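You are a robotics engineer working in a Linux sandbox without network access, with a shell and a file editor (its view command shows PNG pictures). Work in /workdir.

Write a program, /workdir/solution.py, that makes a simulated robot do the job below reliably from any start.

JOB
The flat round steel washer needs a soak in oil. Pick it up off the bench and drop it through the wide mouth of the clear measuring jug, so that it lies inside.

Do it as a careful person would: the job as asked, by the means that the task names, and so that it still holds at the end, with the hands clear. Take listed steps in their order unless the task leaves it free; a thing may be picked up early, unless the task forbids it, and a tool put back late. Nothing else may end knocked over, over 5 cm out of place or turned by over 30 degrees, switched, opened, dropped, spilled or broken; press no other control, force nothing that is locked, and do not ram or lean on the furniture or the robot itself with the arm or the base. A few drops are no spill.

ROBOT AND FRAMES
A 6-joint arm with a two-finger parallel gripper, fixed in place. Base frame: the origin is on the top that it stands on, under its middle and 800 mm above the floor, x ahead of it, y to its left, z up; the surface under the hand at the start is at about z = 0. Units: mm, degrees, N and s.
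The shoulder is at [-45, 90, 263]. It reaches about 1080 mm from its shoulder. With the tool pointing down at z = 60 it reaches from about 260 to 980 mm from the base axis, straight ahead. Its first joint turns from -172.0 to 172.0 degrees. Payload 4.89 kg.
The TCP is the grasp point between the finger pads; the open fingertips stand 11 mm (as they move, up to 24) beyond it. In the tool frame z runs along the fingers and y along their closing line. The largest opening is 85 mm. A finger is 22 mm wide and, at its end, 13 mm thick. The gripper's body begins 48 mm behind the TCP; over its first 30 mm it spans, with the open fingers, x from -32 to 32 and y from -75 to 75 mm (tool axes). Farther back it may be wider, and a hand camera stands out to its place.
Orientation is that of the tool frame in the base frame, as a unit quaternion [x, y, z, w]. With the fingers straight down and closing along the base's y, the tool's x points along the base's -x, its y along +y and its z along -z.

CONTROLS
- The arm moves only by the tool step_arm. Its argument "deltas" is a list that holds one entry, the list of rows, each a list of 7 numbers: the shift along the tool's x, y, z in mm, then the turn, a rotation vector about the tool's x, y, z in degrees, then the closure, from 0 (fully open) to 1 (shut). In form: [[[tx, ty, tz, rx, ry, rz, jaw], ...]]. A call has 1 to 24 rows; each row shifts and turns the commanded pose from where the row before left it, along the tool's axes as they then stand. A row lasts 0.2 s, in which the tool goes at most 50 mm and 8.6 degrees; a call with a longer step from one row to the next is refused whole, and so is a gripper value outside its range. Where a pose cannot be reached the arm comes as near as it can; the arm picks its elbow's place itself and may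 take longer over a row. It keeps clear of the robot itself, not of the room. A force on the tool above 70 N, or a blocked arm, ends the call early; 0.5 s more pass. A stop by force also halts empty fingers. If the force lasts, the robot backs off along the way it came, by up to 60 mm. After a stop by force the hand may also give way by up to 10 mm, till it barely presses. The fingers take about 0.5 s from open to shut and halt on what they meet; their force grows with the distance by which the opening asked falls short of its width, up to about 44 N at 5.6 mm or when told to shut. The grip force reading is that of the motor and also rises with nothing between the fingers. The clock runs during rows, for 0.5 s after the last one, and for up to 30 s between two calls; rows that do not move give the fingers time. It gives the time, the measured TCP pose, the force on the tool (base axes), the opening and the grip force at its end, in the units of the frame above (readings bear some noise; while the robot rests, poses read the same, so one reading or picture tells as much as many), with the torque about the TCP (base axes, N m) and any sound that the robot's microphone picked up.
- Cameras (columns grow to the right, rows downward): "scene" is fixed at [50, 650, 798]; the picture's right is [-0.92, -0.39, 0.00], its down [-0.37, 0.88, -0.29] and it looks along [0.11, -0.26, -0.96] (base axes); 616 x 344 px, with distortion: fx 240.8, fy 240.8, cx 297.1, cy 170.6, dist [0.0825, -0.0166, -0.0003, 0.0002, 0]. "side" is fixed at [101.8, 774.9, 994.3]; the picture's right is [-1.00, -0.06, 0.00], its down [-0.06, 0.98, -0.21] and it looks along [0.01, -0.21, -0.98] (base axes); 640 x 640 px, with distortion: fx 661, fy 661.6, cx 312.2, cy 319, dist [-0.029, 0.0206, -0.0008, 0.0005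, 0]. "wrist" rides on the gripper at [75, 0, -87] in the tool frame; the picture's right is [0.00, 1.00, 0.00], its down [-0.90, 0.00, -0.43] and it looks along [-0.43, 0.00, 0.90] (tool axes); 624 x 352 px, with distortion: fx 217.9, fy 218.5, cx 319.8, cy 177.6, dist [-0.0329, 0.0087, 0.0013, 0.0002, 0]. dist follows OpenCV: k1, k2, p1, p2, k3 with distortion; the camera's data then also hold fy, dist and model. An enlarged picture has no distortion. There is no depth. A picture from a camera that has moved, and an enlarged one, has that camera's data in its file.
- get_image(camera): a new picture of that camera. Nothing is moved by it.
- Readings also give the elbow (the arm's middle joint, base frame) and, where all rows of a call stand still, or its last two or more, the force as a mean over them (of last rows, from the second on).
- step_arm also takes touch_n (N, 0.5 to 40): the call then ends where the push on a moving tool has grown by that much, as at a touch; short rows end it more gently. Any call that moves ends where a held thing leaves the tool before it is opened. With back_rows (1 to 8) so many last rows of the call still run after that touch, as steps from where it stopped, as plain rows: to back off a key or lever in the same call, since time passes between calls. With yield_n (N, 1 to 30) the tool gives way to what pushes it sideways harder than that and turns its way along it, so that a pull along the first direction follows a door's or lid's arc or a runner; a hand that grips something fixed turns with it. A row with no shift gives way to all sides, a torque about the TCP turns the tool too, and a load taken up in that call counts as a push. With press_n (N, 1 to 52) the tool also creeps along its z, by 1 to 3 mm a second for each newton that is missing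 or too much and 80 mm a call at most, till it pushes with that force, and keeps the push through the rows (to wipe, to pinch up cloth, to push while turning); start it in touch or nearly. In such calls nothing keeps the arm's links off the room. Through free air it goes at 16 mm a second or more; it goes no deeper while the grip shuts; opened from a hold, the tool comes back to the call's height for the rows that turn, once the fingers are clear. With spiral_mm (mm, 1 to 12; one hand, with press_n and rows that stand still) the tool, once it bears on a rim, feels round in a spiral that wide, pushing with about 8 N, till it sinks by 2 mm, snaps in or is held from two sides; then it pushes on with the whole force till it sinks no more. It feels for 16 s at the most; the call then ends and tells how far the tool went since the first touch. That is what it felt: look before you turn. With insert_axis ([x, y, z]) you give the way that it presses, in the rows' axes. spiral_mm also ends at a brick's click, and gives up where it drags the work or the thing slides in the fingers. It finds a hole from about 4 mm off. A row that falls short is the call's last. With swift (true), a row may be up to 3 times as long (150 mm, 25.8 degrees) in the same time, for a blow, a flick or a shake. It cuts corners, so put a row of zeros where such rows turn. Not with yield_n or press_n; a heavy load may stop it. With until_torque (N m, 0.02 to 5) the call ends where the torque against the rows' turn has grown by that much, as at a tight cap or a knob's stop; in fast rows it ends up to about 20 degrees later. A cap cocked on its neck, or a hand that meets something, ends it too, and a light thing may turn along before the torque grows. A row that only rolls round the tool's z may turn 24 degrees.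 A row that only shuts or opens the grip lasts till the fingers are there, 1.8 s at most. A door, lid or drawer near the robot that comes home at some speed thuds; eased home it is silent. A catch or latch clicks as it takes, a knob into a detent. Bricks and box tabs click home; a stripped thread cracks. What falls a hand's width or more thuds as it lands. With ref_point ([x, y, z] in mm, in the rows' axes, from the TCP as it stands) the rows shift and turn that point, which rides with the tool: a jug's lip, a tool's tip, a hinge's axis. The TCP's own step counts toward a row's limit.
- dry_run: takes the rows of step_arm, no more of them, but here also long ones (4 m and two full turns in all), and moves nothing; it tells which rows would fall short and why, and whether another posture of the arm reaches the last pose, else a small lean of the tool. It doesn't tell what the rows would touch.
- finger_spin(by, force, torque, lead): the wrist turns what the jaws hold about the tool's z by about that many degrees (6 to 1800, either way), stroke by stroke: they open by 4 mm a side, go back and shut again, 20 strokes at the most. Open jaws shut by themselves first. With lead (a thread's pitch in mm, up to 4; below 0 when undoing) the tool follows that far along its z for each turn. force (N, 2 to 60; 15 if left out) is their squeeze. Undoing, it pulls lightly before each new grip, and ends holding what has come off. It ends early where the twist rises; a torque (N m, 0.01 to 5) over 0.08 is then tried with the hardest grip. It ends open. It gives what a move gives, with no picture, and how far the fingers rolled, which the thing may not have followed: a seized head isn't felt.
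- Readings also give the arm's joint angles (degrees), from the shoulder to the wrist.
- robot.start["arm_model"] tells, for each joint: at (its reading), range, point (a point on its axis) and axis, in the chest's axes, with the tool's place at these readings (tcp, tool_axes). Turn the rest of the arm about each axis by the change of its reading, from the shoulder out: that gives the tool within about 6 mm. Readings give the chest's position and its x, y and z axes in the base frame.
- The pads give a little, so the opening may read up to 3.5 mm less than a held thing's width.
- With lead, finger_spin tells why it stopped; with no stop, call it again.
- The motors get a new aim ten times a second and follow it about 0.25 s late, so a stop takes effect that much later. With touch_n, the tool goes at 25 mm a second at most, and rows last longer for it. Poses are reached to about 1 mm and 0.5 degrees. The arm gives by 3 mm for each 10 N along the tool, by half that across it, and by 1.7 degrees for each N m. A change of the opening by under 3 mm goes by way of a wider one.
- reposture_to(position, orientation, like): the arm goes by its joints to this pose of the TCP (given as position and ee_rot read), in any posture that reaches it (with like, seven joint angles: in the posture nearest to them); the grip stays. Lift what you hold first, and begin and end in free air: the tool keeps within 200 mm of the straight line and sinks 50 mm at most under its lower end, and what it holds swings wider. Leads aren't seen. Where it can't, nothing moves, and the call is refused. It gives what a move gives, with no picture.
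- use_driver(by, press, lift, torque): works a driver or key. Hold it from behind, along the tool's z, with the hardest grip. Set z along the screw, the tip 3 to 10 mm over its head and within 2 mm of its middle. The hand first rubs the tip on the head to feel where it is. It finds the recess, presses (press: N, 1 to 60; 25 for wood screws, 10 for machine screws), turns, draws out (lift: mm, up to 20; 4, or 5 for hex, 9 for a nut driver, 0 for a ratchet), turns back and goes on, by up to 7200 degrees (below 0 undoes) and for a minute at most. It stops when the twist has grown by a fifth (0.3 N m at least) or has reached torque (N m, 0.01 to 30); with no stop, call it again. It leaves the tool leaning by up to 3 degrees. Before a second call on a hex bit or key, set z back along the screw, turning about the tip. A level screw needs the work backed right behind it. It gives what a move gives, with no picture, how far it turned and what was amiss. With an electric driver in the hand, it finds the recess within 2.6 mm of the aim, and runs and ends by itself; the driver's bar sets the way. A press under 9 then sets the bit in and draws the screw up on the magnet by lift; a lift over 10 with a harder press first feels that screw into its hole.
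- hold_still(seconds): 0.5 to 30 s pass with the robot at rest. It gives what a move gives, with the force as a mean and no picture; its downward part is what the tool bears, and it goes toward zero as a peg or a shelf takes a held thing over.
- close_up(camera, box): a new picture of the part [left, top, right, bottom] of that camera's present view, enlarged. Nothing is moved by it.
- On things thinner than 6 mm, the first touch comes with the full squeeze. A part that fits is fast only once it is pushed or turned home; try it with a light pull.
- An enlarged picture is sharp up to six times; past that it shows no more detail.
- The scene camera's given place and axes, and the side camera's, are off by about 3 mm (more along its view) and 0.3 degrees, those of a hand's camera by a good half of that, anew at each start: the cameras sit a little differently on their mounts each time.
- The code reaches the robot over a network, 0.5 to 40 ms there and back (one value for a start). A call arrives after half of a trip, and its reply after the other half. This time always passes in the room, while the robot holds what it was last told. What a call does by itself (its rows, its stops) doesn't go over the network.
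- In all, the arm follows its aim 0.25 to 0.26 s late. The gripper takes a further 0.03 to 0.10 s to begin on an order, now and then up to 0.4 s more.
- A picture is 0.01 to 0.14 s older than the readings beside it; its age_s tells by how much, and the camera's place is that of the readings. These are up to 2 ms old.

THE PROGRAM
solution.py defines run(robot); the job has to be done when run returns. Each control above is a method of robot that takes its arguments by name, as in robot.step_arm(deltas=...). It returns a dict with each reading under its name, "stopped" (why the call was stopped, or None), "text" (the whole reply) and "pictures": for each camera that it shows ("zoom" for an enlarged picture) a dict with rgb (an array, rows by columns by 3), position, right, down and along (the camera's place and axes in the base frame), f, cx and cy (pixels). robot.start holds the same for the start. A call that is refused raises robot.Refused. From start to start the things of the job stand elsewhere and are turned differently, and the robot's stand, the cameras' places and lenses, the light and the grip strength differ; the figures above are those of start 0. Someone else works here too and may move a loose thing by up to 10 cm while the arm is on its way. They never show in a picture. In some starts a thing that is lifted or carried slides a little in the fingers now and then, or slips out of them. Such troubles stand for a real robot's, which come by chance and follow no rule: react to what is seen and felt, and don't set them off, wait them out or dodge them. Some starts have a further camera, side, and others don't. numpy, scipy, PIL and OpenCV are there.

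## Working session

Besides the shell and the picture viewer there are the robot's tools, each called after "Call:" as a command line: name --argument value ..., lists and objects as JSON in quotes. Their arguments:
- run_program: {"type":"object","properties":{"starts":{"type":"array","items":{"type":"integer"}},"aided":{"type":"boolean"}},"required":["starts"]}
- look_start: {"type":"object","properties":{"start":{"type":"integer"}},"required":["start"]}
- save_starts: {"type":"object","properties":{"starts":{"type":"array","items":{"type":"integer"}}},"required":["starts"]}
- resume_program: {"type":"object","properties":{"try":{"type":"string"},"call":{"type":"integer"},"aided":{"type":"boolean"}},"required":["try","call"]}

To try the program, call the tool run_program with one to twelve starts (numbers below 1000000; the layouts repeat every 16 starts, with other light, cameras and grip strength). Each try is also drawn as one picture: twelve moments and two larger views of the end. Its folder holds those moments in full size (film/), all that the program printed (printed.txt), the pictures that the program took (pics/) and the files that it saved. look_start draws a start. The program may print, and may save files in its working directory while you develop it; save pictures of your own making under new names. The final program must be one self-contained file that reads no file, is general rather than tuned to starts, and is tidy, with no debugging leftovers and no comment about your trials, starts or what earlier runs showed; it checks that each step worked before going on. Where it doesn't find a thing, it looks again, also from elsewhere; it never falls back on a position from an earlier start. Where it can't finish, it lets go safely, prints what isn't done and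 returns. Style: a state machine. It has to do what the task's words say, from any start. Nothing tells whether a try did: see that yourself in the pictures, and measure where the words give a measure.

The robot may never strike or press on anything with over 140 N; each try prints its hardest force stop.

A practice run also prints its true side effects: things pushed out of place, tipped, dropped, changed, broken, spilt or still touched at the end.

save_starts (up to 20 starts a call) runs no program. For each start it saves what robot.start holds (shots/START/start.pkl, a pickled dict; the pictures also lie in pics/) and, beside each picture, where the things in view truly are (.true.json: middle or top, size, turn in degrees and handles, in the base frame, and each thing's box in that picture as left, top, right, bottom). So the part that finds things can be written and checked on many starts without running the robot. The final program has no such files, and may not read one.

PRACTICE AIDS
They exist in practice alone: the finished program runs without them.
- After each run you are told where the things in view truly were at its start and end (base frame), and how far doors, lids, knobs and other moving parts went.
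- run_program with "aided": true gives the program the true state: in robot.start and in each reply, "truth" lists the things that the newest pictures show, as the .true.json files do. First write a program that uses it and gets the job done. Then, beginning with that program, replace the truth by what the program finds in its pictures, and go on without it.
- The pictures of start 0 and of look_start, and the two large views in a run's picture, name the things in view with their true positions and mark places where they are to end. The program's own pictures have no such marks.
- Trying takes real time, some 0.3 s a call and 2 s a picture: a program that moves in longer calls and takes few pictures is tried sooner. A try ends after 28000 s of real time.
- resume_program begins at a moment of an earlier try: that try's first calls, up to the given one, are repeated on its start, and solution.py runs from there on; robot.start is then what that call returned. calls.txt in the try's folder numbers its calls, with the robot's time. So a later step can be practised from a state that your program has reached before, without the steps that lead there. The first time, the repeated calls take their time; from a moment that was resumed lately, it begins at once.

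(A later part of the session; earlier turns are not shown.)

View /workdir/v/a.png

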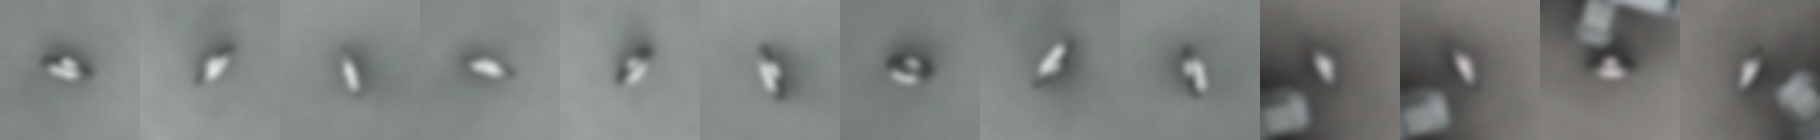

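```bash
cd /workdir && wc main.py && cat -n main.py | sed -n 1,420p
```

```text
  657  3448 28567 main.py
     1	"""Pick the steel washer off the bench and drop it into the jug of oil.
     2	
     3	Lengths are in mm and angles in degrees, in the robot's base frame. A pose is
     4	[x, y, z, yaw, lean x, lean y]: the TCP, the hand's turn about its own axis,
     5	and the way and the angle by which the hand leans from upright.
     6	"""
     7	from collections import namedtuple
     8	
     9	import cv2
    10	import numpy as np
    11	from scipy import ndimage, sparse, spatial
    12	from scipy.spatial.transform import Rotation
    13	
    14	# A thing is known by a round mark: the washer by its bright face, the clear
    15	# jug by the yellow disc of its oil. So many twelfths of it may be hidden.
    16	Mark = namedtuple("Mark", "radius hole margin z shade grain hidden sure")
    17	WASHER = Mark(12.0, 6.3, 5.0, 2.5, "bright", 1.5, 4, 0.72)
    18	OIL = Mark(47.0, 0.0, 16.0, 9.0, "yellow", 4.0, 0, 0.70)
    19	FOOT_R, RIM_R, RIM_Z = 48.0, 60.0, 145.0
    20	HANDLE_R, HANDLE_Z = 92.0, 135.0
    21	# Balls that cover the jug's spout and handle: distance from its axis towards
    22	# the handle, height, and radius.
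    23	JUG_PARTS = np.array([[-60, 135, 13], [75, HANDLE_Z, 12]]
    24	                     + [[HANDLE_R, z, 12] for z in range(40, 140, 15)], float)
    25	
    26	# The hand: its openings, and its sizes from the TCP.
    27	WIDE, READY, NEAR, SQUEEZE = 85.0, 36.0, 32.0, 20.5
    28	TIP, FINGER_HALF, WRIST = 24.0, 11.0, 250.0
    29	# Balls that cover it: x, y, z in the tool frame, and radius.
    30	HAND = np.array(
    31	    [[x, side * y, z, r] for side in (-1, 1) for x, y, z, r in (
    32	        (0, 22, 13, 11), (0, 28, -8, 14), (-8, 36, -32, 13), (8, 36, -32, 13),
    33	        (-19, 0, -60, 14), (19, 0, -60, 14), (-16, 36, -60, 16),
    34	        (16, 36, -60, 16), (0, 16, -105, 38), (0, 0, -150, 45),
    35	        (-36, 14, -88, 17), (-36, 14, -116, 17), (55, 12, -95, 22),
    36	        (82, 12, -90, 22))], float)
    37	
    38	# How near to the base and how far from it the wrist can go, by the TCP's height.
    39	REACH_Z = (60, 185, 260, 420)
    40	REACH_IN = (355, 360, 390, 430)
    41	REACH_OUT = (912, 898, 875, 808)
    42	
    43	# Heights of the TCP.
    44	SWEEP_Z, LOOK_Z, OVER_RIM_Z, RELEASE_Z = 420.0, 260.0, 186.0, 140.0
    45	HIGH_CARRY_Z, LOW_CARRY_Z = 125.0, 59.0
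    46	
    47	LIFT_DISTANCE = 145.0  # from the jug's axis, where the washer is raised
    48	BOUNCES = (45, 85, 125)  # how far it may jump if it slips there
    49	PULL_LENGTH = 80.0     # how far a hemmed-in washer is slid into the open
    50	SLIGHT, STEEP = 16.0, 30.0
    51	# Kinds of grip, from the plainest: the hand's lean, and how far off the
    52	# washer's middle the fingers may stand.
    53	GRIP_KINDS = ((0.0, [0]), (0.0, [-6, 6]), (SLIGHT, [0]), (STEEP, [0]))
    54	AIMS = (1.5, 3.5, -0.5)  # past the washer's seen middle; the next after a miss
    55	GUARD_N, PRESS_N = 4.0, 3.5
    56	MAX_TRIES = 25
    57	
    58	
    59	# ---------------------------------------------------------------- geometry
    60	
    61	def length(vectors):
    62	    return np.linalg.norm(vectors, axis=-1)
    63	
    64	
    65	def bearing(point):
    66	    return np.degrees(np.arctan2(point[1], point[0]))
    67	
    68	
    69	def heading(angle):
    70	    return np.array([np.cos(np.radians(angle)), np.sin(np.radians(angle))])
    71	
    72	
    73	def at_height(points, z):
    74	    points = np.asarray(points, float)[..., :2]
    75	    return np.concatenate([points, np.full(points.shape[:-1] + (1,), z)], -1)
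    76	
    77	
    78	def shortfall(value, wanted):
    79	    """By which fraction a value stays under what is wanted."""
    80	    return np.maximum(0.0, 1.0 - value / wanted)
    81	
    82	
    83	def tilt(lean):
    84	    return Rotation.from_rotvec([-lean[1], lean[0], 0.0], degrees=True)
    85	
    86	
    87	def turn_of(pose):
    88	    upright = Rotation.from_euler("yz", [180.0, pose[3]], degrees=True)
    89	    return tilt(pose[4:]) * upright
    90	
    91	
    92	def shifted(pose, shift):
    93	    return np.concatenate([pose[:3] + shift, pose[3:]])
    94	
    95	
    96	def drawn_back(pose, z):
    97	    """The pose drawn back along the fingers, up to a height."""
    98	    up = turn_of(pose).apply([0, 0, -1])
    99	    return shifted(pose, up * (z - pose[2]) / up[2])
   100	
   101	
   102	def overreach(pose):
   103	    """How much too far out the wrist is for the arm; below 0 if too far in."""
   104	    wrist = length((pose[:3] + turn_of(pose).apply([0, 0, -WRIST]))[:2])
   105	    near, far = (np.interp(pose[2], REACH_Z, limit) for limit in (REACH_IN, REACH_OUT))
   106	    return wrist - np.clip(wrist, near, far)
   107	
   108	
   109	def within_reach(pose):
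   110	    return shifted(pose, at_height(-overreach(pose) * heading(bearing(pose)), 0.0))
   111	
   112	
   113	def above(point, z, yaw=None):
   114	    """A pose over a point, upright unless the arm needs a lean to get there."""
   115	    out = bearing(point)
   116	    pose = np.array([*point[:2], z, out if yaw is None else yaw, 0.0, 0.0])
   117	    lean = np.clip(np.degrees(overreach(pose) / WRIST), -SLIGHT, SLIGHT)
   118	    pose[4:] = -lean * heading(out)
   119	    return within_reach(pose)
   120	
   121	
   122	def grip_pose(washer, yaw, lean, aim):
   123	    """Fingertips on the bench beside the washer. The hand leans towards its
   124	    camera, and then pinches with the lower corners of its fingers."""
   125	    pose = np.array([0.0, 0.0, 0.0, yaw, *(-lean * heading(yaw))])
   126	    corner = [FINGER_HALF if lean else 0.0, 0.0, TIP]
   127	    spot = washer + aim * heading(yaw)
   128	    return shifted(pose, at_height(spot, 0.0) - turn_of(pose).apply(corner))
   129	
   130	
   131	def hand_balls(pose):
   132	    return pose[:3] + turn_of(pose).apply(HAND[:, :3])
   133	
   134	
   135	def jug_gap(pose, jug, handle):
   136	    """The least distance between the hand and the jug."""
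   137	    balls = hand_balls(pose)
   138	    wall = np.interp(balls[:, 2], [0.0, RIM_Z], [FOOT_R, RIM_R])
   139	    beside = length(balls[:, :2] - jug) - wall
   140	    over = balls[:, 2] - RIM_Z
   141	    gaps = np.where(over > 0, np.hypot(np.maximum(beside, 0), over), beside)
   142	    parts = np.column_stack([jug + JUG_PARTS[:, :1] * handle, JUG_PARTS[:, 1]])
   143	    to_parts = spatial.distance.cdist(balls, parts) - JUG_PARTS[:, 2]
   144	    return np.min(np.minimum(gaps, to_parts.min(axis=1)) - HAND[:, 3])
   145	
   146	
   147	# ------------------------------------------------------------------ vision
   148	
   149	def project(picture, points):
   150	    """Columns, rows and depths of points; unseen ones land far outside."""
   151	    rays = points - np.asarray(picture["position"])
   152	    depth = np.maximum(rays @ picture["along"], 1.0)
   153	    x, y = rays @ picture["right"] / depth, rays @ picture["down"] / depth
   154	    r2 = x * x + y * y
   155	    dist = picture.get("dist")
   156	    k1, k2, p1, p2, k3 = np.zeros(5) if dist is None else dist
   157	    radial = 1 + r2 * (k1 + r2 * (k2 + r2 * k3))
   158	    u = x * radial + 2 * p1 * x * y + p2 * (r2 + 2 * x * x)
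   159	    v = y * radial + 2 * p2 * x * y + p1 * (r2 + 2 * y * y)
   160	    u = picture["cx"] + picture["f"] * u
   161	    v = picture["cy"] + picture.get("fy", picture["f"]) * v
   162	    return np.where(r2 < 3.6, u, -1e4), np.where(r2 < 3.6, v, -1e4), depth
   163	
   164	
   165	def top_view(picture, points):
   166	    """The picture's colours at a grid of points, and which points it shows."""
   167	    u, v, depth = project(picture, points)
   168	    rgb = picture["rgb"].astype(np.float32)
   169	    seen = (u >= 0) & (u < rgb.shape[1]) & (v >= 0) & (v < rgb.shape[0])
   170	    pixel = np.median(depth[seen] if seen.any() else depth) / picture["f"]
   171	    cell = length(points[0, 1] - points[0, 0])
   172	    if cell > 1.5 * pixel:
   173	        rgb = cv2.GaussianBlur(rgb, (0, 0), 0.4 * cell / pixel)
   174	    view = cv2.remap(rgb, u.astype(np.float32), v.astype(np.float32),
   175	                     cv2.INTER_LINEAR, borderMode=cv2.BORDER_REPLICATE)
   176	    return view.astype(float), seen
   177	
   178	
   179	def correlation(values, shape, window):
   180	    """How well the values round each cell follow a shape within a window.
   181	    What is too faint to tell from noise counts for little."""
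   182	    window = window / window.sum()
   183	    shape = shape - np.sum(shape * window)
   184	    shape /= np.sqrt(np.sum(shape * shape * window))
   185	    spread = cv2.filter2D(values ** 2, -1, window) - cv2.filter2D(values, -1, window) ** 2
   186	    return cv2.filter2D(values, -1, shape * window) / np.sqrt(np.abs(spread) + 0.03 ** 2)
   187	
   188	
   189	def find_marks(picture, mark, centre, span, cell, hidden=0):
   190	    """Places within a span of the centre that look like the mark but for
   191	    some hidden twelfths, as (likeness, place), best first."""
   192	    extent = mark.radius + mark.margin
   193	    steps = np.arange(-span - extent, span + extent + cell / 2, cell)
   194	    places = np.dstack(np.meshgrid(centre[0] + steps, centre[1] + steps))
   195	    view, seen = top_view(picture, at_height(places, mark.z))
   196	    if not seen.any():
   197	        return []
   198	    if mark.shade == "bright":
   199	        shade = np.log(view.mean(axis=2) + 10)
   200	    else:
   201	        shade = np.log((view[..., :2].mean(axis=2) + 10) / (view[..., 2] + 10))
   202	        shade = np.maximum(shade, np.median(shade[seen]) - 0.05)
   203	
   204	    n = int(extent / cell)
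   205	    y, x = cell * np.mgrid[-n:n + 1, -n:n + 1]
   206	    r = np.hypot(x, y)
   207	    shape = 1 + np.tanh((mark.radius - r) / cell)
   208	    if mark.hole:
   209	        shape *= 1 + np.tanh((r - mark.hole) / cell)
   210	    windows = [(r <= extent) * 1.0]
   211	    if hidden:
   212	        windows = [windows[0] * (x * dx + y * dy > 0.92 * r) * (r > 2) / (r + 0.1)
   213	                   for dx, dy in heading(np.arange(0, 360, 30)).T]
   214	    parts = [correlation(shade, shape, window) for window in windows]
   215	    likeness = np.sort(parts, axis=0)[hidden:].mean(axis=0)
   216	    shown = ndimage.uniform_filter(seen * 1.0, int(2 * mark.radius / cell))
   217	    likeness[(shown < 0.95) | (length(places - centre) > span)] = 0
   218	    peaks = (likeness == ndimage.maximum_filter(likeness, n)) & (likeness > 0.45)
   219	    found = zip(likeness[peaks], places[peaks])
   220	    return sorted(found, key=lambda hit: -hit[0])
   221	
   222	
   223	def find_handle(picture, jug):
   224	    """The way in which the jug's handle points: from above it is a bar that
   225	    stands out from the rim."""
   226	    ways = heading(np.arange(360)).T
   227	    radii = np.arange(RIM_R + 8, HANDLE_R + 1, 1.5)
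   228	    view, _ = top_view(picture, at_height(jug + radii[:, None] * ways[:, None], HANDLE_Z))
   229	    shade = view.mean(axis=2)
   230	    bars = (ndimage.white_tophat(shade, (19, 1), mode="wrap")
   231	            + ndimage.black_tophat(shade, (19, 1), mode="wrap") / 2)
   232	    bars = ndimage.uniform_filter1d(bars, 13, axis=0, mode="wrap")
   233	    return ways[np.argmax(np.percentile(bars, 20, axis=1))]
   234	
   235	
   236	class Bench:
   237	    """What is known to be free: all that lies between a camera and a patch
   238	    of bare bench that it saw."""
   239	
   240	    def __init__(self):
   241	        self.views = []
   242	
   243	    def add(self, picture, things):
   244	        """Takes in a picture. The bench is the smooth patch that surrounds
   245	        the things, which are given as (mark, place)."""
   246	        blurred = cv2.GaussianBlur(picture["rgb"].astype(np.float32), (0, 0), 1)
   247	        shade = np.log(blurred + 25)
   248	        slope = np.hypot(cv2.Sobel(shade, -1, 1, 0), cv2.Sobel(shade, -1, 0, 1))
   249	        edges = (slope.max(axis=2) > 0.14).astype(np.uint8)
   250	        _, blots, boxes, _ = cv2.connectedComponentsWithStats(edges)
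   251	        speck = 8 + 3 * WASHER.radius * picture["f"] / picture["position"][2]
   252	        smooth = (edges == 0) | (boxes[:, 2:4].max(axis=1) < speck)[blots]
   253	        patches, _ = ndimage.label(ndimage.binary_opening(smooth, iterations=3))
   254	
   255	        around = [place + size * mark.radius * heading(angle)
   256	                  for mark, place in things for size in (1.6, 2.0, 2.5)
   257	                  for angle in range(0, 360, 10)]
   258	        u, v, _ = project(picture, at_height(around, 0.0))
   259	        votes = ndimage.map_coordinates(patches, [v, u], order=0)
   260	        if votes.any():
   261	            bench = patches == np.bincount(votes[votes > 0]).argmax()
   262	            inside = ndimage.distance_transform_edt(np.pad(bench, 1))[1:-1, 1:-1]
   263	            outside = ndimage.distance_transform_edt(~bench)
   264	            self.views.append((picture, inside - outside))
   265	
   266	    def room(self, points):
   267	        """The free distance round each point; below 0 if it may be taken."""
   268	        best = np.full(len(points), -20.0)
   269	        for picture, pixels in self.views:
   270	            u, v, depth = project(picture, points)
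   271	            free = ndimage.map_coordinates(pixels, [v, u], order=1, cval=-1e3)
   272	            best = np.maximum(best, free * depth / picture["f"])
   273	        return best
   274	
   275	    def route(self, washer, jug, handle, cell=10.0):
   276	        """A way to a spot beside the jug, over bench where a washer that
   277	        slips can be picked up again."""
   278	        low, high = np.minimum(washer, jug) - 220, np.maximum(washer, jug) + 220
   279	        axes = np.meshgrid(*(np.arange(a, b, cell) for a, b in zip(low, high)))
   280	        spots = np.vstack([washer, np.dstack(axes).reshape(-1, 2)])
   281	        distance = length(spots - jug)
   282	        risk = (1 + 12 * shortfall(self.room(at_height(spots, 0.0)), 80) ** 2
   283	                + 60 * shortfall(distance, LIFT_DISTANCE - cell)
   284	                + 40 * shortfall(length(spots - jug - HANDLE_R * handle), 85)
   285	                + 0.2 * np.abs(length(spots) - np.clip(length(spots), 410, 860)))
   286	        a, b = spatial.cKDTree(spots).query_pairs(2.3 * cell, output_type="ndarray").T
   287	        effort = (length(spots[a] - spots[b]) + 0.1) * (risk[a] + risk[b]) / 2
   288	        graph = sparse.csr_matrix((effort, (a, b)), shape=(len(spots),) * 2)
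   289	        cost, previous = sparse.csgraph.dijkstra(
   290	            graph, directed=False, indices=0, return_predecessors=True)
   291	
   292	        ends = np.flatnonzero(np.abs(distance - LIFT_DISTANCE) < cell / 2)
   293	        bounces = np.vstack([far * heading(np.arange(0, 360, 15)).T for far in BOUNCES])
   294	        trapped = [np.mean(self.room(at_height(spot + bounces, 0.0)) < 20)
   295	                   for spot in spots[ends]]
   296	        by_handle = shortfall(length((spots[ends] - jug) / LIFT_DISTANCE - handle), 1.1)
   297	        cost = cost[ends] + 300 * risk[ends] + 6000 * np.array(trapped) + 500 * by_handle
   298	        way = [ends[np.argmin(cost)]]
   299	        while way[-1] != 0:
   300	            way.append(previous[way[-1]])
   301	        return spots[way[::-1]]
   302	
   303	
   304	def first_part(route, distance):
   305	    covered = np.cumsum(length(np.diff(route, axis=0, prepend=route[:1])))
   306	    return route[covered <= distance]
   307	
   308	
   309	# --------------------------------------------------------------------- arm
   310	
   311	class Arm:
   312	    def __init__(self, robot):
   313	        self.robot = robot
   314	        self.reading = robot.start
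   315	        self.opening = WIDE
   316	
   317	    @property
   318	    def pose(self):
   319	        position = self.reading["position"]
   320	        turn = Rotation.from_quat(self.reading["ee_rot"])
   321	        up = turn.apply([0, 0, -1])
   322	        lean = np.degrees(np.arccos(min(up[2], 1.0))) * heading(bearing(up))
   323	        yaw = bearing((tilt(lean).inv() * turn).apply([-1, 0, 0]))
   324	        out = bearing(position)
   325	        return np.array([*position, out + (yaw - out + 180) % 360 - 180, *lean])
   326	
   327	    @property
   328	    def holding(self):
   329	        width = self.reading["grip_width"]
   330	        return self.opening == SQUEEZE and SQUEEZE + 0.8 < width < 2 * WASHER.radius + 2
   331	
   332	    def send(self, rows, **guard):
   333	        """Runs rows that end in an opening; False if they were cut short."""
   334	        rows = [[*map(float, row[:6]), 1 - float(row[6]) / WIDE] for row in rows]
   335	        for first in range(0, len(rows), 24):
   336	            self.reading = self.robot.step_arm(deltas=[rows[first:first + 24]], **guard)
   337	            if self.reading["stopped"] or "out of reach" in self.reading["text"]:
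   338	                if self.opening == SQUEEZE:  # emptied fingers take a moment to shut
   339	                    self.reading = self.robot.hold_still(seconds=0.5)
   340	                return False
   341	        return True
   342	
   343	    def move(self, *poses, step=35.0, **guard):
   344	        """Goes through the poses; True if it got to the last."""
   345	        poses = np.vstack([self.pose, *poses])
   346	        legs = np.diff(poses, axis=0)
   347	        turning = np.abs(legs[:, 3]) + length(legs[:, 4:])
   348	        times = np.cumsum([0, *np.maximum(length(legs[:, :3]) / step, turning / 8)])
   349	        ticks = np.linspace(0, times[-1], int(times[-1]) + 2)
   350	        way = np.column_stack([np.interp(ticks, times, part) for part in poses.T])
   351	        rows = []
   352	        for here, there in zip(way, way[1:]):
   353	            back = turn_of(here).inv()
   354	            turn = (back * turn_of(there)).as_rotvec(degrees=True)
   355	            rows.append([*back.apply(there[:3] - here[:3]), *turn, self.opening])
   356	        return self.send(rows, **guard) and length(self.pose[:3] - way[-1, :3]) < 10
   357	
   358	    def feel(self, *poses, step=5.0):
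   359	        """Moves slowly, and halts at a light touch."""
   360	        return self.move(*poses, step=step, touch_n=GUARD_N)
   361	
   362	    def set_opening(self, opening):
   363	        self.opening = opening
   364	        self.send([[0, 0, 0, 0, 0, 0, opening]])
   365	
   366	    def pinch(self):
   367	        """Shuts slowly with the fingertips kept on the bench, or they would
   368	        ride up over a thin thing."""
   369	        gaps = (33.0, 31.5, 30.0, *np.linspace(28, SQUEEZE, 12))
   370	        rows = [[0, 0, 0, 0, 0, 0, gap] for gap in gaps]
   371	        self.opening = SQUEEZE
   372	        if not self.send(rows, press_n=PRESS_N):
   373	            self.send(rows[-8:], press_n=PRESS_N)
   374	
   375	    def rise(self):
   376	        """Draws the hand back until it is clear of all that stands nearby."""
   377	        if self.pose[2] < OVER_RIM_Z - 5:
   378	            self.move(drawn_back(self.pose, OVER_RIM_Z), step=20.0)
   379	
   380	    def travel(self, pose, opening=WIDE):
   381	        """Takes the empty hand to a pose: up, across and down."""
   382	        self.rise()
   383	        self.opening = opening
   384	        here = self.pose
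   385	        if abs(pose[2] - here[2]) > 10:
   386	            lower = pose if pose[2] < here[2] else here
   387	            self.move(above(lower, max(pose[2], here[2]), lower[3]))
   388	        way = np.linspace(self.pose, pose, 8)[1:-1]
   389	        return self.move(*map(within_reach, way), pose)
   390	
   391	
   392	# --------------------------------------------------------------------- job
   393	
   394	class Job:
   395	    """The state machine: each state is a method that returns the next."""
   396	
   397	    def __init__(self, robot):
   398	        self.robot = robot
   399	        self.arm = Arm(robot)
   400	        self.bench = Bench()
   401	        self.cameras = sorted(robot.start["pictures"], reverse=True)
   402	        self.home = bearing(robot.start["position"])
   403	        self.jug = self.handle = self.washer = self.route = self.grip = None
   404	        self.blocked = []  # grips that met something at the washer's place
   405	        self.tries = self.misses = 0
   406	        self.problem = None
   407	
   408	    def run(self):
   409	        state = self.search
   410	        while state:
   411	            try:
   412	                state = state()
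   413	            except self.robot.Refused as refusal:
   414	                state = None if self.problem else self.fail(f"refused: {refusal}")
   415	        if self.problem:
   416	            print(f"Not done: the washer is not known to be in the jug ({self.problem}).")
   417	        else:
   418	            print("Done: the washer lies in the jug.")
   419	
   420	    def fail(self, problem):
```

```bash
cd /workdir && cat -n main.py | sed -n 420,900p
```

```text
   420	    def fail(self, problem):
   421	        self.problem = problem
   422	        return self.finish
   423	
   424	    def picture(self, camera="wrist"):
   425	        return self.robot.get_image(camera=camera)["pictures"][camera]
   426	
   427	    def spot(self, mark, picture, centre, span, camera="wrist"):
   428	        """The place of a mark in a fresh picture, borne out by a close-up."""
   429	        rows, columns = picture["rgb"].shape[:2]
   430	        for _, place in find_marks(picture, mark, centre, span, mark.grain)[:3]:
   431	            u, v, depth = project(picture, at_height(place, mark.z))
   432	            size = (mark.radius + 3 * mark.margin) * picture["f"] / depth
   433	            half = min(max(size / rows, 1 / 10), 1 / 2) * np.array([columns, rows])
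   434	            middle = np.clip([u, v], half, [columns, rows] - half)
   435	            box = [int(edge) for edge in (*(middle - half), *(middle + half))]
   436	            zoom = self.robot.close_up(camera=camera, box=box)["pictures"]["zoom"]
   437	            hits = find_marks(zoom, mark, place, mark.radius, mark.grain / 3, mark.hidden)
   438	            if hits and hits[0][0] > mark.sure:
   439	                return hits[0][1]
   440	        return None
   441	
   442	    def map_bench(self, picture):
   443	        self.bench.add(picture, [(OIL, self.jug), (WASHER, self.washer)])
   444	
   445	    def search(self):
   446	        """Looks with every camera, from one outlook after another, for
   447	        whichever of the two things is missing."""
   448	        outlooks = [None]
   449	        for angle in (0, 30, 60, -30, -60):
   450	            upright = above(600 * heading(self.home + angle), SWEEP_Z)
   451	            leaning = np.array([*upright[:4], *(-20 * heading(upright[3]))])
   452	            outlooks += [upright, leaning]
   453	        for outlook in outlooks:
   454	            if outlook is not None:
   455	                self.arm.travel(outlook)
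   456	            for camera in self.cameras:
   457	                picture = self.picture(camera)
   458	                centre = 300 * heading(self.home)
   459	                if self.jug is None:
   460	                    self.jug = self.spot(OIL, picture, centre, 850, camera)
   461	                if self.washer is None:
   462	                    self.washer = self.spot(WASHER, picture, centre, 850, camera)
   463	                if self.jug is not None and self.washer is not None:
   464	                    return self.view_jug
   465	        return self.fail("jug not found" if self.jug is None else "washer not found")
   466	
   467	    def view_jug(self):
   468	        """Measures the jug from above, and sees the bench on the way to it."""
   469	        self.tries += 1
   470	        if self.tries > MAX_TRIES:
   471	            return self.fail("too many tries")
   472	        self.arm.travel(above(self.jug, LOOK_Z))
   473	        picture, expected = self.picture(), self.jug
   474	        self.jug = self.spot(OIL, picture, expected, 150)
   475	        if self.jug is None:
   476	            return self.search
   477	        if length(self.jug - expected) > 35:
   478	            return self.view_jug
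   479	        self.handle = find_handle(picture, self.jug)
   480	        self.map_bench(picture)
   481	        if length(self.washer - self.jug) > 220:
   482	            self.arm.travel(above((self.washer + self.jug) / 2, LOOK_Z))
   483	            self.map_bench(self.picture())
   484	        return self.view_washer
   485	
   486	    def view_washer(self):
   487	        """Looks down where the washer should be; from other sides too, as
   488	        something may hide it. The job is done if it lies in the jug."""
   489	        for twist in (0, 120, -120):
   490	            yaw = bearing(self.washer) + twist
   491	            self.arm.travel(above(self.washer, LOOK_Z, yaw))
   492	            picture = self.picture()
   493	            washer = self.spot(WASHER, picture, self.washer, 250)
   494	            if washer is not None:
   495	                break
   496	        else:
   497	            self.washer = None
   498	            return self.search
   499	        moved = length(washer - self.washer)
   500	        self.washer = washer
   501	        jug = self.spot(OIL, picture, self.jug, 130)
   502	        if jug is not None and length(washer - jug) < FOOT_R - WASHER.hole:
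   503	            return self.finish
   504	        if jug is not None and length(jug - self.jug) > 12:
   505	            self.jug = jug
   506	            return self.view_jug
   507	        self.map_bench(picture)
   508	        if moved > 15:
   509	            self.blocked = []
   510	        if moved > 50:
   511	            self.arm.travel(above(washer, LOOK_Z))
   512	            self.map_bench(self.picture())
   513	        return self.plan
   514	
   515	    def plan(self):
   516	        """Chooses the route, and the plainest grip that has room; after one
   517	        that met something, a grip of the next kind."""
   518	        self.tries += 1
   519	        if self.tries > MAX_TRIES:
   520	            return self.fail("too many tries")
   521	        self.route = self.bench.route(self.washer, self.jug, self.handle)
   522	        yaws = bearing(self.washer) + np.arange(-150, 151, 10)
   523	        aim = AIMS[self.misses % len(AIMS)]
   524	        first = len(self.blocked) % len(GRIP_KINDS)
   525	        for lean, offsets in GRIP_KINDS[first:] + GRIP_KINDS[:first]:
   526	            grips = [grip_pose(self.washer, yaw, lean, aim + offset)
   527	                     for yaw in yaws for offset in offsets]
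   528	            costs = [self.grip_cost(grip, lean) for grip in grips]
   529	            if min(costs) < np.inf:
   530	                self.grip = grips[np.argmin(costs)]
   531	                return self.reach
   532	        return self.fail("no room for the hand at the washer")
   533	
   534	    def grip_cost(self, grip, lean):
   535	        route = first_part(self.route, PULL_LENGTH) if lean else self.route
   536	        way = [drawn_back(grip, z) for z in (60, 120)]
   537	        way += [shifted(grip, at_height(spot - self.washer, 0.0)) for spot in route]
   538	        gap = min(jug_gap(pose, self.jug, self.handle) for pose in way)
   539	        if (gap < (-10 if lean == STEEP else 6)
   540	                or any(overreach(pose) for pose in way)
   541	                or abs(grip[3] - bearing(route[-1] if lean else self.jug)) > 150
   542	                or lean == STEEP and grip[4:] @ (self.washer - self.jug) < 0
   543	                or any(length(grip[:2] - other[:2]) < 4
   544	                       and length(grip[3:] - other[3:]) < 12 for other in self.blocked)):
   545	            return np.inf
   546	        balls = hand_balls(grip)
   547	        room = self.bench.room(balls) - HAND[:, 3]
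   548	        weight = np.interp(balls[:, 2], [60, 110, RIM_Z + 20], [1.0, 0.15, 0.0])
   549	        twist = abs(grip[3] - bearing(self.washer)) / 180
   550	        return weight @ shortfall(room, 20) ** 2 + 6 * shortfall(gap, 45) ** 2 + twist
   551	
   552	    def reach(self):
   553	        """Lowers the open fingers round the washer until they feel the bench."""
   554	        arm = self.arm
   555	        arm.travel(drawn_back(self.grip, OVER_RIM_Z), READY)
   556	        if arm.feel(drawn_back(self.grip, 60)):
   557	            washer = self.spot(WASHER, self.picture(), self.washer, 120)
   558	            if washer is not None:
   559	                shift, self.washer = washer - self.washer, washer
   560	                if length(shift) > 10:
   561	                    self.blocked = []
   562	                    return self.view_washer
   563	                self.grip = shifted(self.grip, at_height(shift, 0.0))
   564	            if arm.feel(shifted(self.grip, [0, 0, 8])):
   565	                arm.move(shifted(self.grip, [0, 0, -10]), step=1.5, touch_n=3.0)
   566	        if arm.pose[2] > self.grip[2] + 5:
   567	            self.blocked.append(self.grip)
   568	            return self.view_washer
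   569	        return self.grasp
   570	
   571	    def grasp(self):
   572	        self.arm.pinch()
   573	        if not self.arm.holding:
   574	            self.misses += 1
   575	            return self.recover
   576	        return self.pull if self.grip[4:].any() else self.carry
   577	
   578	    def pull(self):
   579	        """Slides a hemmed-in washer to where an upright hand can take it."""
   580	        start = self.arm.pose
   581	        route = first_part(self.route, PULL_LENGTH)
   582	        self.arm.move(shifted(start, [0, 0, 4]))
   583	        self.arm.feel(*(shifted(start, at_height(spot - route[0], 4)) for spot in route))
   584	        if self.arm.holding:
   585	            self.washer = self.washer + self.arm.pose[:2] - start[:2]
   586	            self.blocked = []
   587	        else:
   588	            self.misses += 1
   589	        self.arm.set_opening(READY)
   590	        return self.view_washer
   591	
   592	    def carry(self):
   593	        """Takes the washer to the jug's side, low if the way is free, so that
   594	        it stays near if it slips, and raises it there."""
   595	        arm, yaw = self.arm, self.grip[3]
   596	        room = self.bench.room(at_height(self.route, LOW_CARRY_Z - TIP))
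   597	        free = room.min() > min(room[0], 40) - 8
   598	        route = self.route
   599	        for z in (LOW_CARRY_Z, HIGH_CARRY_Z) if free else (HIGH_CARRY_Z,):
   600	            arm.move(above(arm.pose, z, yaw), step=8.0)
   601	            if not arm.holding:
   602	                return self.recover
   603	            route = route[np.argmin(length(route - arm.pose[:2])):]
   604	            if arm.feel(*(above(spot, z, yaw) for spot in route)):
   605	                break
   606	            if not arm.holding:
   607	                return self.recover
   608	        arm.move(above(arm.pose, OVER_RIM_Z, yaw), step=10.0)
   609	        return self.drop if arm.holding else self.recover
   610	
   611	    def drop(self):
   612	        """Crosses to the jug's mouth, checks that it is there, and lets the
   613	        washer go just inside."""
   614	        arm, yaw = self.arm, self.grip[3]
   615	        beside = arm.pose
   616	        for _ in range(3):
   617	            arm.feel(above(self.jug, OVER_RIM_Z, yaw))
   618	            if not arm.holding:
   619	                return self.recover
   620	            jug = self.spot(OIL, self.picture(), self.jug, 130)
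   621	            if jug is None:
   622	                break
   623	            self.jug = jug
   624	            if length(arm.pose[:2] - jug) < 15:
   625	                arm.feel(above(jug, RELEASE_Z, yaw))
   626	                arm.set_opening(NEAR)
   627	                self.washer = jug
   628	                return self.view_washer
   629	        arm.feel(beside)
   630	        self.put_down()
   631	        self.washer, self.jug = arm.pose[:2], None
   632	        return self.search
   633	
   634	    def recover(self):
   635	        """The fingers are empty: the washer should be about under them."""
   636	        self.arm.set_opening(READY)
   637	        if length(self.arm.pose[:2] - self.grip[:2]) > 15:
   638	            self.washer, self.blocked = self.arm.pose[:2], []
   639	        return self.view_washer
   640	
   641	    def put_down(self):
   642	        if self.arm.holding:
   643	            pose = self.arm.pose
   644	            self.arm.feel(shifted(pose, [0, 0, TIP + 2 - pose[2]]))
   645	        self.arm.set_opening(READY)
   646	        self.arm.rise()
   647	
   648	    def finish(self):
   649	        """Leaves the hand empty and clear of everything."""
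   650	        if self.arm.opening == SQUEEZE:
   651	            self.put_down()
   652	        pose = self.arm.pose
   653	        self.arm.travel(above(pose, max(pose[2], LOOK_Z + 40), pose[3]))
   654	
   655	
   656	def run(robot):
   657	    Job(robot).run()
```

```bash
cd /workdir && cat devlog.py && cat main.py devlog.py > solution.py && cat brief.py && ls runs | tail -3
```

```text
# ---- development log (not part of the final program)
def _instrument():
    import pickle, time
    log = open('log.txt', 'w')
    def say(*a): print(*a, file=log, flush=True)
    r = lambda v: None if v is None else np.round(np.asarray(v, float), 1).tolist()
    def wrap(name):
        f = getattr(Job, name)
        def g(self):
            nxt = f(self); a = self.arm.reading
            say(f"{name}->{getattr(nxt,'__name__',None)} t{a['time_s']:.0f} pose{r(self.arm.pose)} w{a['grip_width']} f{a['grip_force']} washer{r(self.washer)} jug{r(self.jug)}", a.get('heard') or '')
            if name == 'plan':
                say('   grip', r(self.grip), 'end', r(self.route[-1]), 'n', len(self.route))
                pickle.dump((self.bench.views, self.route, self.grip, self.washer, self.jug), open(f'plan{self.tries}.pkl', 'wb'))
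            return nxt
        g.__name__ = name
        setattr(Job, name, g)
    for n in [n for n in 'search view_jug view_washer plan reach grasp pull carry drop recover topple finish'.split() if hasattr(Job, n)]: wrap(n)
    init = Arm.__init__
    def i2(self, robot):
        init(self, robot); step = robot.step_arm
        class R:
            def __getattr__(s, k): return getattr(robot, k)
            def step_arm(s, **k):
                a = step(**k)
                if a['stopped'] or 'out of reach' in a['text']: say('   stop', r(a['position']), r(a['contact_force']), str(a['stopped'] or 'x: out of reach')[:32], a.get('heard') or '')
                return a
        self.robot = R(); say('    cams', list(robot.start['pictures']))
    Arm.__init__ = i2
    fm = find_marks
    def f2(picture, mark, centre, span, cell, hidden=0):
        h = fm(picture, mark, centre, span, cell, hidden)
        say('   ', mark.shade, span, [(round(float(s), 2), r(p)) for s, p in h[:3]])
        return h
    globals()['find_marks'] = f2
_instrument()
import sys,re,glob
for d in [g for a in sys.argv[1:] for g in sorted(glob.glob(a))]:
    print('==',d); out=[]
    for l in open(d+'/log.txt'):
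        l=re.sub(r'(\d)\.\d(?=[,\]])',r'\1',l.rstrip()).replace(', ',',')
        if l.startswith('    '): continue
        if l.startswith('   grip'): out.append('\n G'+l[7:].split(' n ')[0]); continue
        if l.startswith('   stop'):
            p=re.findall(r'\[[^\]]*\]',l)
            if 'force' in l and float(p[0][:-1].split(',')[2])<27: continue
            out.append('STOP'+p[0]+p[1]+l.split(':')[-1][:14]+('thud' if 'thud' in l else '')); continue
        a=l.split()[0].split('->')
        if a[0]=='grasp': out.append('grasp '+' '.join(l.split()[3:5]))
        elif a[0] in('carry','drop','pull'): out.append(a[0]+'>'+a[1][:3]+('(thud)' if 'thud' in l else ''))
        elif a[0]=='view_washer': out.append('W'+l.split()[5][6:]+('' if a[1]=='plan' else '>'+a[1]))
        elif a[0]=='view_jug': out.append('J'+l.split()[6][3:])
        elif a[0]=='search': out.append('search'+l.split()[1])
        elif a[0]=='reach' and a[1]!='grasp': out.append('reach>'+a[1][:6])
        elif a[0] not in('plan','reach','recover','finish'): out.append(a[0])
    print(' '.join(out))
032_start38
033_start33
034_start14
```

Call:
run_program --starts '[100,101,102,103,104,105,106,107]'

```text
start 100: the program ran to its end; ended at 64 s after 43 calls; force stops 0; side effects: none; picture: runs/035_start100/film.png
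truly, at the start (base frame, mm): washer middle [358.0, 488.0, 1.0], turned -147.0 degrees; measuring jug middle [712.0, 503.0, 73.0], turned 114.0 degrees
truly, at the end (base frame, mm): washer middle [720.0, 490.0, 5.0], turned -143.0 degrees; measuring jug middle [712.0, 503.0, 73.0], turned 114.0 degrees; lid thumb screw middle [544.0, 311.0, 69.0], turned -139.0 degrees; lid thumb screw middle [892.0, 304.0, 69.0], turned -111.0 degrees; lid thumb screw middle [618.0, 227.0, 69.0], turned -139.0 degrees; module lid middle [520.0, 216.0, 70.0], turned -139.0 degrees; module lid middle [916.0, 209.0, 70.0], turned -111.0 degrees; bolt middle [414.0, 428.0, 9.0], turned -135.0 degrees; lid thumb screw middle [834.0, 153.0, 69.0], turned -111.0 degrees; lid thumb screw middle [997.0, 264.0, 69.0], turned -111.0 degrees; electronic module middle [905.0, 213.0, 30.0], turned -111.0 degrees; electronic module middle [512.0, 225.0, 30.0], turned -139.0 degrees
truly, parts that move: left bench drawer slides from 0 (shut) to 360 (open) mm: 0 at the start, 0 to 0 on the way, 0 at the end
Done: the washer lies in the jug.

start 101: the program ran to its end; ended at 96 s after 60 calls; force stops 0; side effects: none; picture: runs/035_start101/film.png
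truly, at the start (base frame, mm): washer middle [370.0, 524.0, 1.0], turned 47.0 degrees; measuring jug middle [744.0, 539.0, 73.0], turned 89.0 degrees
truly, at the end (base frame, mm): washer middle [743.0, 524.0, 5.0], turned 30.0 degrees; measuring jug middle [744.0, 539.0, 73.0], turned 89.0 degrees; lid thumb screw middle [892.0, 304.0, 69.0], turned -111.0 degrees; lid thumb screw middle [544.0, 311.0, 69.0], turned -139.0 degrees; lid thumb screw middle [618.0, 227.0, 69.0], turned -139.0 degrees; module lid middle [916.0, 209.0, 70.0], turned -111.0 degrees; lid thumb screw middle [997.0, 264.0, 69.0], turned -111.0 degrees; module lid middle [520.0, 216.0, 70.0], turned -139.0 degrees; electronic module middle [905.0, 213.0, 30.0], turned -111.0 degrees
truly, parts that move: left bench drawer slides from 0 (shut) to 360 (open) mm: 0 at the start, 0 to 0 on the way, 0 at the end
Done: the washer lies in the jug.

start 102: the program ran to its end; ended at 86 s after 64 calls; force stops 0; side effects: none; picture: runs/035_start102/film.png
truly, at the start (base frame, mm): washer middle [30.0, 850.0, 1.0], turned 91.0 degrees; measuring jug middle [305.0, 821.0, 73.0], turned 107.0 degrees
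truly, at the end (base frame, mm): washer middle [315.0, 807.0, 5.0], turned 100.0 degrees; measuring jug middle [305.0, 821.0, 73.0], turned 107.0 degrees; lid thumb screw middle [327.0, 647.0, 69.0], turned -94.0 degrees; lid thumb screw middle [466.0, 896.0, 69.0], turned -66.0 degrees; lid thumb screw middle [215.0, 655.0, 69.0], turned -94.0 degrees; lid thumb screw middle [532.0, 748.0, 69.0], turned -66.0 degrees; module lid middle [550.0, 845.0, 70.0], turned -66.0 degrees; module lid middle [265.0, 570.0, 70.0], turned -94.0 degrees; electronic module middle [539.0, 840.0, 30.0], turned -66.0 degrees; lid thumb screw middle [568.0, 942.0, 69.0], turned -66.0 degrees; electronic module middle [253.0, 571.0, 30.0], turned -94.0 degrees; lid thumb screw middle [634.0, 794.0, 69.0], turned -66.0 degrees; lid thumb screw middle [315.0, 485.0, 69.0], turned -94.0 degrees; lid thumb screw middle [204.0, 493.0, 69.0], turned -94.0 degrees; bolt middle [40.0, 604.0, 9.0], turned -90.0 degrees
Done: the washer lies in the jug.

start 103: the program ran to its end; ended at 60 s after 49 calls; force stops 0; side effects: none; picture: runs/035_start103/film.png
truly, at the start (base frame, mm): washer middle [-15.0, 719.0, 1.0], turned 38.0 degrees; measuring jug middle [167.0, 782.0, 73.0], turned -66.0 degrees
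truly, at the end (base frame, mm): washer middle [166.0, 796.0, 5.0], turned 33.0 degrees; measuring jug middle [167.0, 782.0, 73.0], turned -66.0 degrees; lid thumb screw middle [215.0, 605.0, 69.0], turned -94.0 degrees; lid thumb screw middle [327.0, 597.0, 69.0], turned -94.0 degrees; module lid middle [265.0, 520.0, 70.0], turned -94.0 degrees; lid thumb screw middle [466.0, 846.0, 69.0], turned -66.0 degrees; electronic module middle [253.0, 521.0, 30.0], turned -94.0 degrees; lid thumb screw middle [204.0, 443.0, 69.0], turned -94.0 degrees; lid thumb screw middle [532.0, 698.0, 69.0], turned -66.0 degrees; module lid middle [550.0, 795.0, 70.0], turned -66.0 degrees
truly, parts that move: left bench drawer slides from 0 (shut) to 360 (open) mm: 0 at the start, 0 to 0 on the way, 0 at the end
Done: the washer lies in the jug.

start 104: the program ran to its end; ended at 53 s after 41 calls; force stops 0; side effects: none; picture: runs/035_start104/film.png
truly, at the start (base frame, mm): washer middle [149.0, 861.0, 1.0], turned 104.0 degrees; measuring jug middle [231.0, 707.0, 73.0], turned 9.0 degrees; lid thumb screw middle [315.0, 435.0, 69.0], turned -94.0 degrees; red nest clamp middle [310.0, 71.0, 222.0], turned to 95.0 degrees (shut -2.0, open 95.0); ink pad middle [510.0, 435.0, 8.0], turned -90.0 degrees; module lid middle [265.0, 520.0, 70.0], turned -94.0 degrees; lid thumb screw middle [327.0, 597.0, 69.0], turned -94.0 degrees; lid thumb screw middle [204.0, 443.0, 69.0], turned -94.0 degrees; bench scale middle [560.0, 250.0, 9.0], turned -90.0 degrees; bench scale tare button middle [472.0, 188.0, 19.0], slid to -0.0 (shut 0.0, open 2.0); contact pins middle [310.0, 230.0, 16.0], slid to -0.0 (shut 0.0, open 2.0)
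truly, at the end (base frame, mm): washer middle [218.0, 703.0, 5.0], turned 85.0 degrees; measuring jug middle [231.0, 707.0, 73.0], turned 9.0 degrees; lid thumb screw middle [215.0, 605.0, 69.0], turned -94.0 degrees; lid thumb screw middle [327.0, 597.0, 69.0], turned -94.0 degrees; module lid middle [265.0, 520.0, 70.0], turned -94.0 degrees; electronic module middle [253.0, 521.0, 30.0], turned -94.0 degrees; lid thumb screw middle [204.0, 443.0, 69.0], turned -94.0 degrees; lid thumb screw middle [466.0, 846.0, 69.0], turned -66.0 degrees; bolt middle [40.0, 600.0, 9.0], turned -90.0 degrees; lid thumb screw middle [315.0, 435.0, 69.0], turned -94.0 degrees; lid thumb screw middle [532.0, 698.0, 69.0], turned -66.0 degrees; module lid middle [550.0, 795.0, 70.0], turned -66.0 degrees; electronic module middle [539.0, 790.0, 30.0], turned -66.0 degrees
truly, parts that move: red nest clamp turns from -2 (shut) to 95 (open) degrees: 95 at the start, 95 to 95 on the way, 95 at the end; bench scale tare button slides from 0 (shut) to 2 (open) mm: -0 at the start, -0 to -0 on the way, -0 at the end; contact pins slides from 0 (shut) to 2 (open) mm: -0 at the start, -0 to -0 on the way, -0 at the end; left bench drawer slides from 0 (shut) to 360 (open) mm: 0 at the start, 0 to 0 on the way, 0 at the end
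Done: the washer lies in the jug.

start 105: the program ran to its end; ended at 76 s after 55 calls; force stops 0; side effects: none; picture: runs/035_start105/film.png
truly, at the start (base frame, mm): washer middle [81.0, 663.0, 1.0], turned -71.0 degrees; measuring jug middle [265.0, 669.0, 73.0], turned 178.0 degrees; lid thumb screw middle [215.0, 555.0, 69.0], turned -94.0 degrees; lid thumb screw middle [327.0, 547.0, 69.0], turned -94.0 degrees; module lid middle [265.0, 470.0, 70.0], turned -94.0 degrees; lid thumb screw middle [204.0, 393.0, 69.0], turned -94.0 degrees; lid thumb screw middle [315.0, 385.0, 69.0], turned -94.0 degrees; electronic module middle [253.0, 471.0, 30.0], turned -94.0 degrees; lid thumb screw middle [532.0, 648.0, 69.0], turned -66.0 degrees; lid thumb screw middle [466.0, 796.0, 69.0], turned -66.0 degrees
truly, at the end (base frame, mm): washer middle [285.0, 668.0, 5.0], turned -74.0 degrees; measuring jug middle [265.0, 669.0, 73.0], turned 178.0 degrees; lid thumb screw middle [327.0, 547.0, 69.0], turned -94.0 degrees; lid thumb screw middle [215.0, 555.0, 69.0], turned -94.0 degrees; module lid middle [265.0, 470.0, 70.0], turned -94.0 degrees; lid thumb screw middle [466.0, 796.0, 69.0], turned -66.0 degrees; lid thumb screw middle [532.0, 648.0, 69.0], turned -66.0 degrees; electronic module middle [253.0, 471.0, 30.0], turned -94.0 degrees; lid thumb screw middle [204.0, 393.0, 69.0], turned -94.0 degrees; module lid middle [550.0, 745.0, 70.0], turned -66.0 degrees; electronic module middle [539.0, 740.0, 30.0], turned -66.0 degrees; lid thumb screw middle [634.0, 694.0, 69.0], turned -66.0 degrees
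truly, parts that move: left bench drawer slides from 0 (shut) to 360 (open) mm: 0 at the start, 0 to 0 on the way, 0 at the end
Done: the washer lies in the jug.

start 106: the program ran to its end; ended at 68 s after 42 calls; force stops 0; side effects: none; picture: runs/035_start106/film.png
truly, at the start (base frame, mm): washer middle [-1.0, 431.0, 1.0], turned -114.0 degrees; measuring jug middle [143.0, 914.0, 73.0], turned 135.0 degrees; bolt middle [-48.0, 500.0, 9.0], turned -90.0 degrees; lid thumb screw middle [165.0, 605.0, 69.0], turned -94.0 degrees; lid thumb screw middle [154.0, 443.0, 69.0], turned -94.0 degrees; module lid middle [215.0, 520.0, 70.0], turned -94.0 degrees
truly, at the end (base frame, mm): washer middle [153.0, 910.0, 5.0], turned -108.0 degrees; measuring jug middle [143.0, 914.0, 73.0], turned 135.0 degrees; lid thumb screw middle [416.0, 846.0, 69.0], turned -66.0 degrees; lid thumb screw middle [165.0, 605.0, 69.0], turned -94.0 degrees; lid thumb screw middle [277.0, 597.0, 69.0], turned -94.0 degrees; lid thumb screw middle [518.0, 892.0, 69.0], turned -66.0 degrees; module lid middle [500.0, 795.0, 70.0], turned -66.0 degrees
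truly, parts that move: contact pins slides from 0 (shut) to 2 (open) mm: -0 at the start, -0 to -0 on the way, -0 at the end; red nest clamp turns from -2 (shut) to 95 (open) degrees: 95 at the start, 95 to 95 on the way, 95 at the end
Done: the washer lies in the jug.

start 107: the program ran to its end; ended at 186 s after 124 calls; force stops 0; side effects: none; picture: runs/035_start107/film.png
truly, at the start (base frame, mm): washer middle [104.0, 520.0, 1.0], turned 120.0 degrees; measuring jug middle [213.0, 784.0, 73.0], turned -57.0 degrees; lid thumb screw middle [204.0, 493.0, 69.0], turned -94.0 degrees; bolt middle [40.0, 490.0, 9.0], turned -90.0 degrees; module lid middle [265.0, 570.0, 70.0], turned -94.0 degrees; lid thumb screw middle [315.0, 485.0, 69.0], turned -94.0 degrees; lid thumb screw middle [215.0, 655.0, 69.0], turned -94.0 degrees
truly, at the end (base frame, mm): washer middle [206.0, 798.0, 5.0], turned 130.0 degrees; measuring jug middle [213.0, 784.0, 73.0], turned -57.0 degrees; lid thumb screw middle [215.0, 655.0, 69.0], turned -94.0 degrees; lid thumb screw middle [327.0, 647.0, 69.0], turned -94.0 degrees; module lid middle [265.0, 570.0, 70.0], turned -94.0 degrees; lid thumb screw middle [466.0, 896.0, 69.0], turned -66.0 degrees; electronic module middle [253.0, 571.0, 30.0], turned -94.0 degrees; lid thumb screw middle [204.0, 493.0, 69.0], turned -94.0 degrees; lid thumb screw middle [532.0, 748.0, 69.0], turned -66.0 degrees; lid thumb screw middle [315.0, 485.0, 69.0], turned -94.0 degrees; module lid middle [550.0, 845.0, 70.0], turned -66.0 degrees; electronic module middle [539.0, 840.0, 30.0], turned -66.0 degrees; lid thumb screw middle [568.0, 942.0, 69.0], turned -66.0 degrees
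Done: the washer lies in the jug.
```

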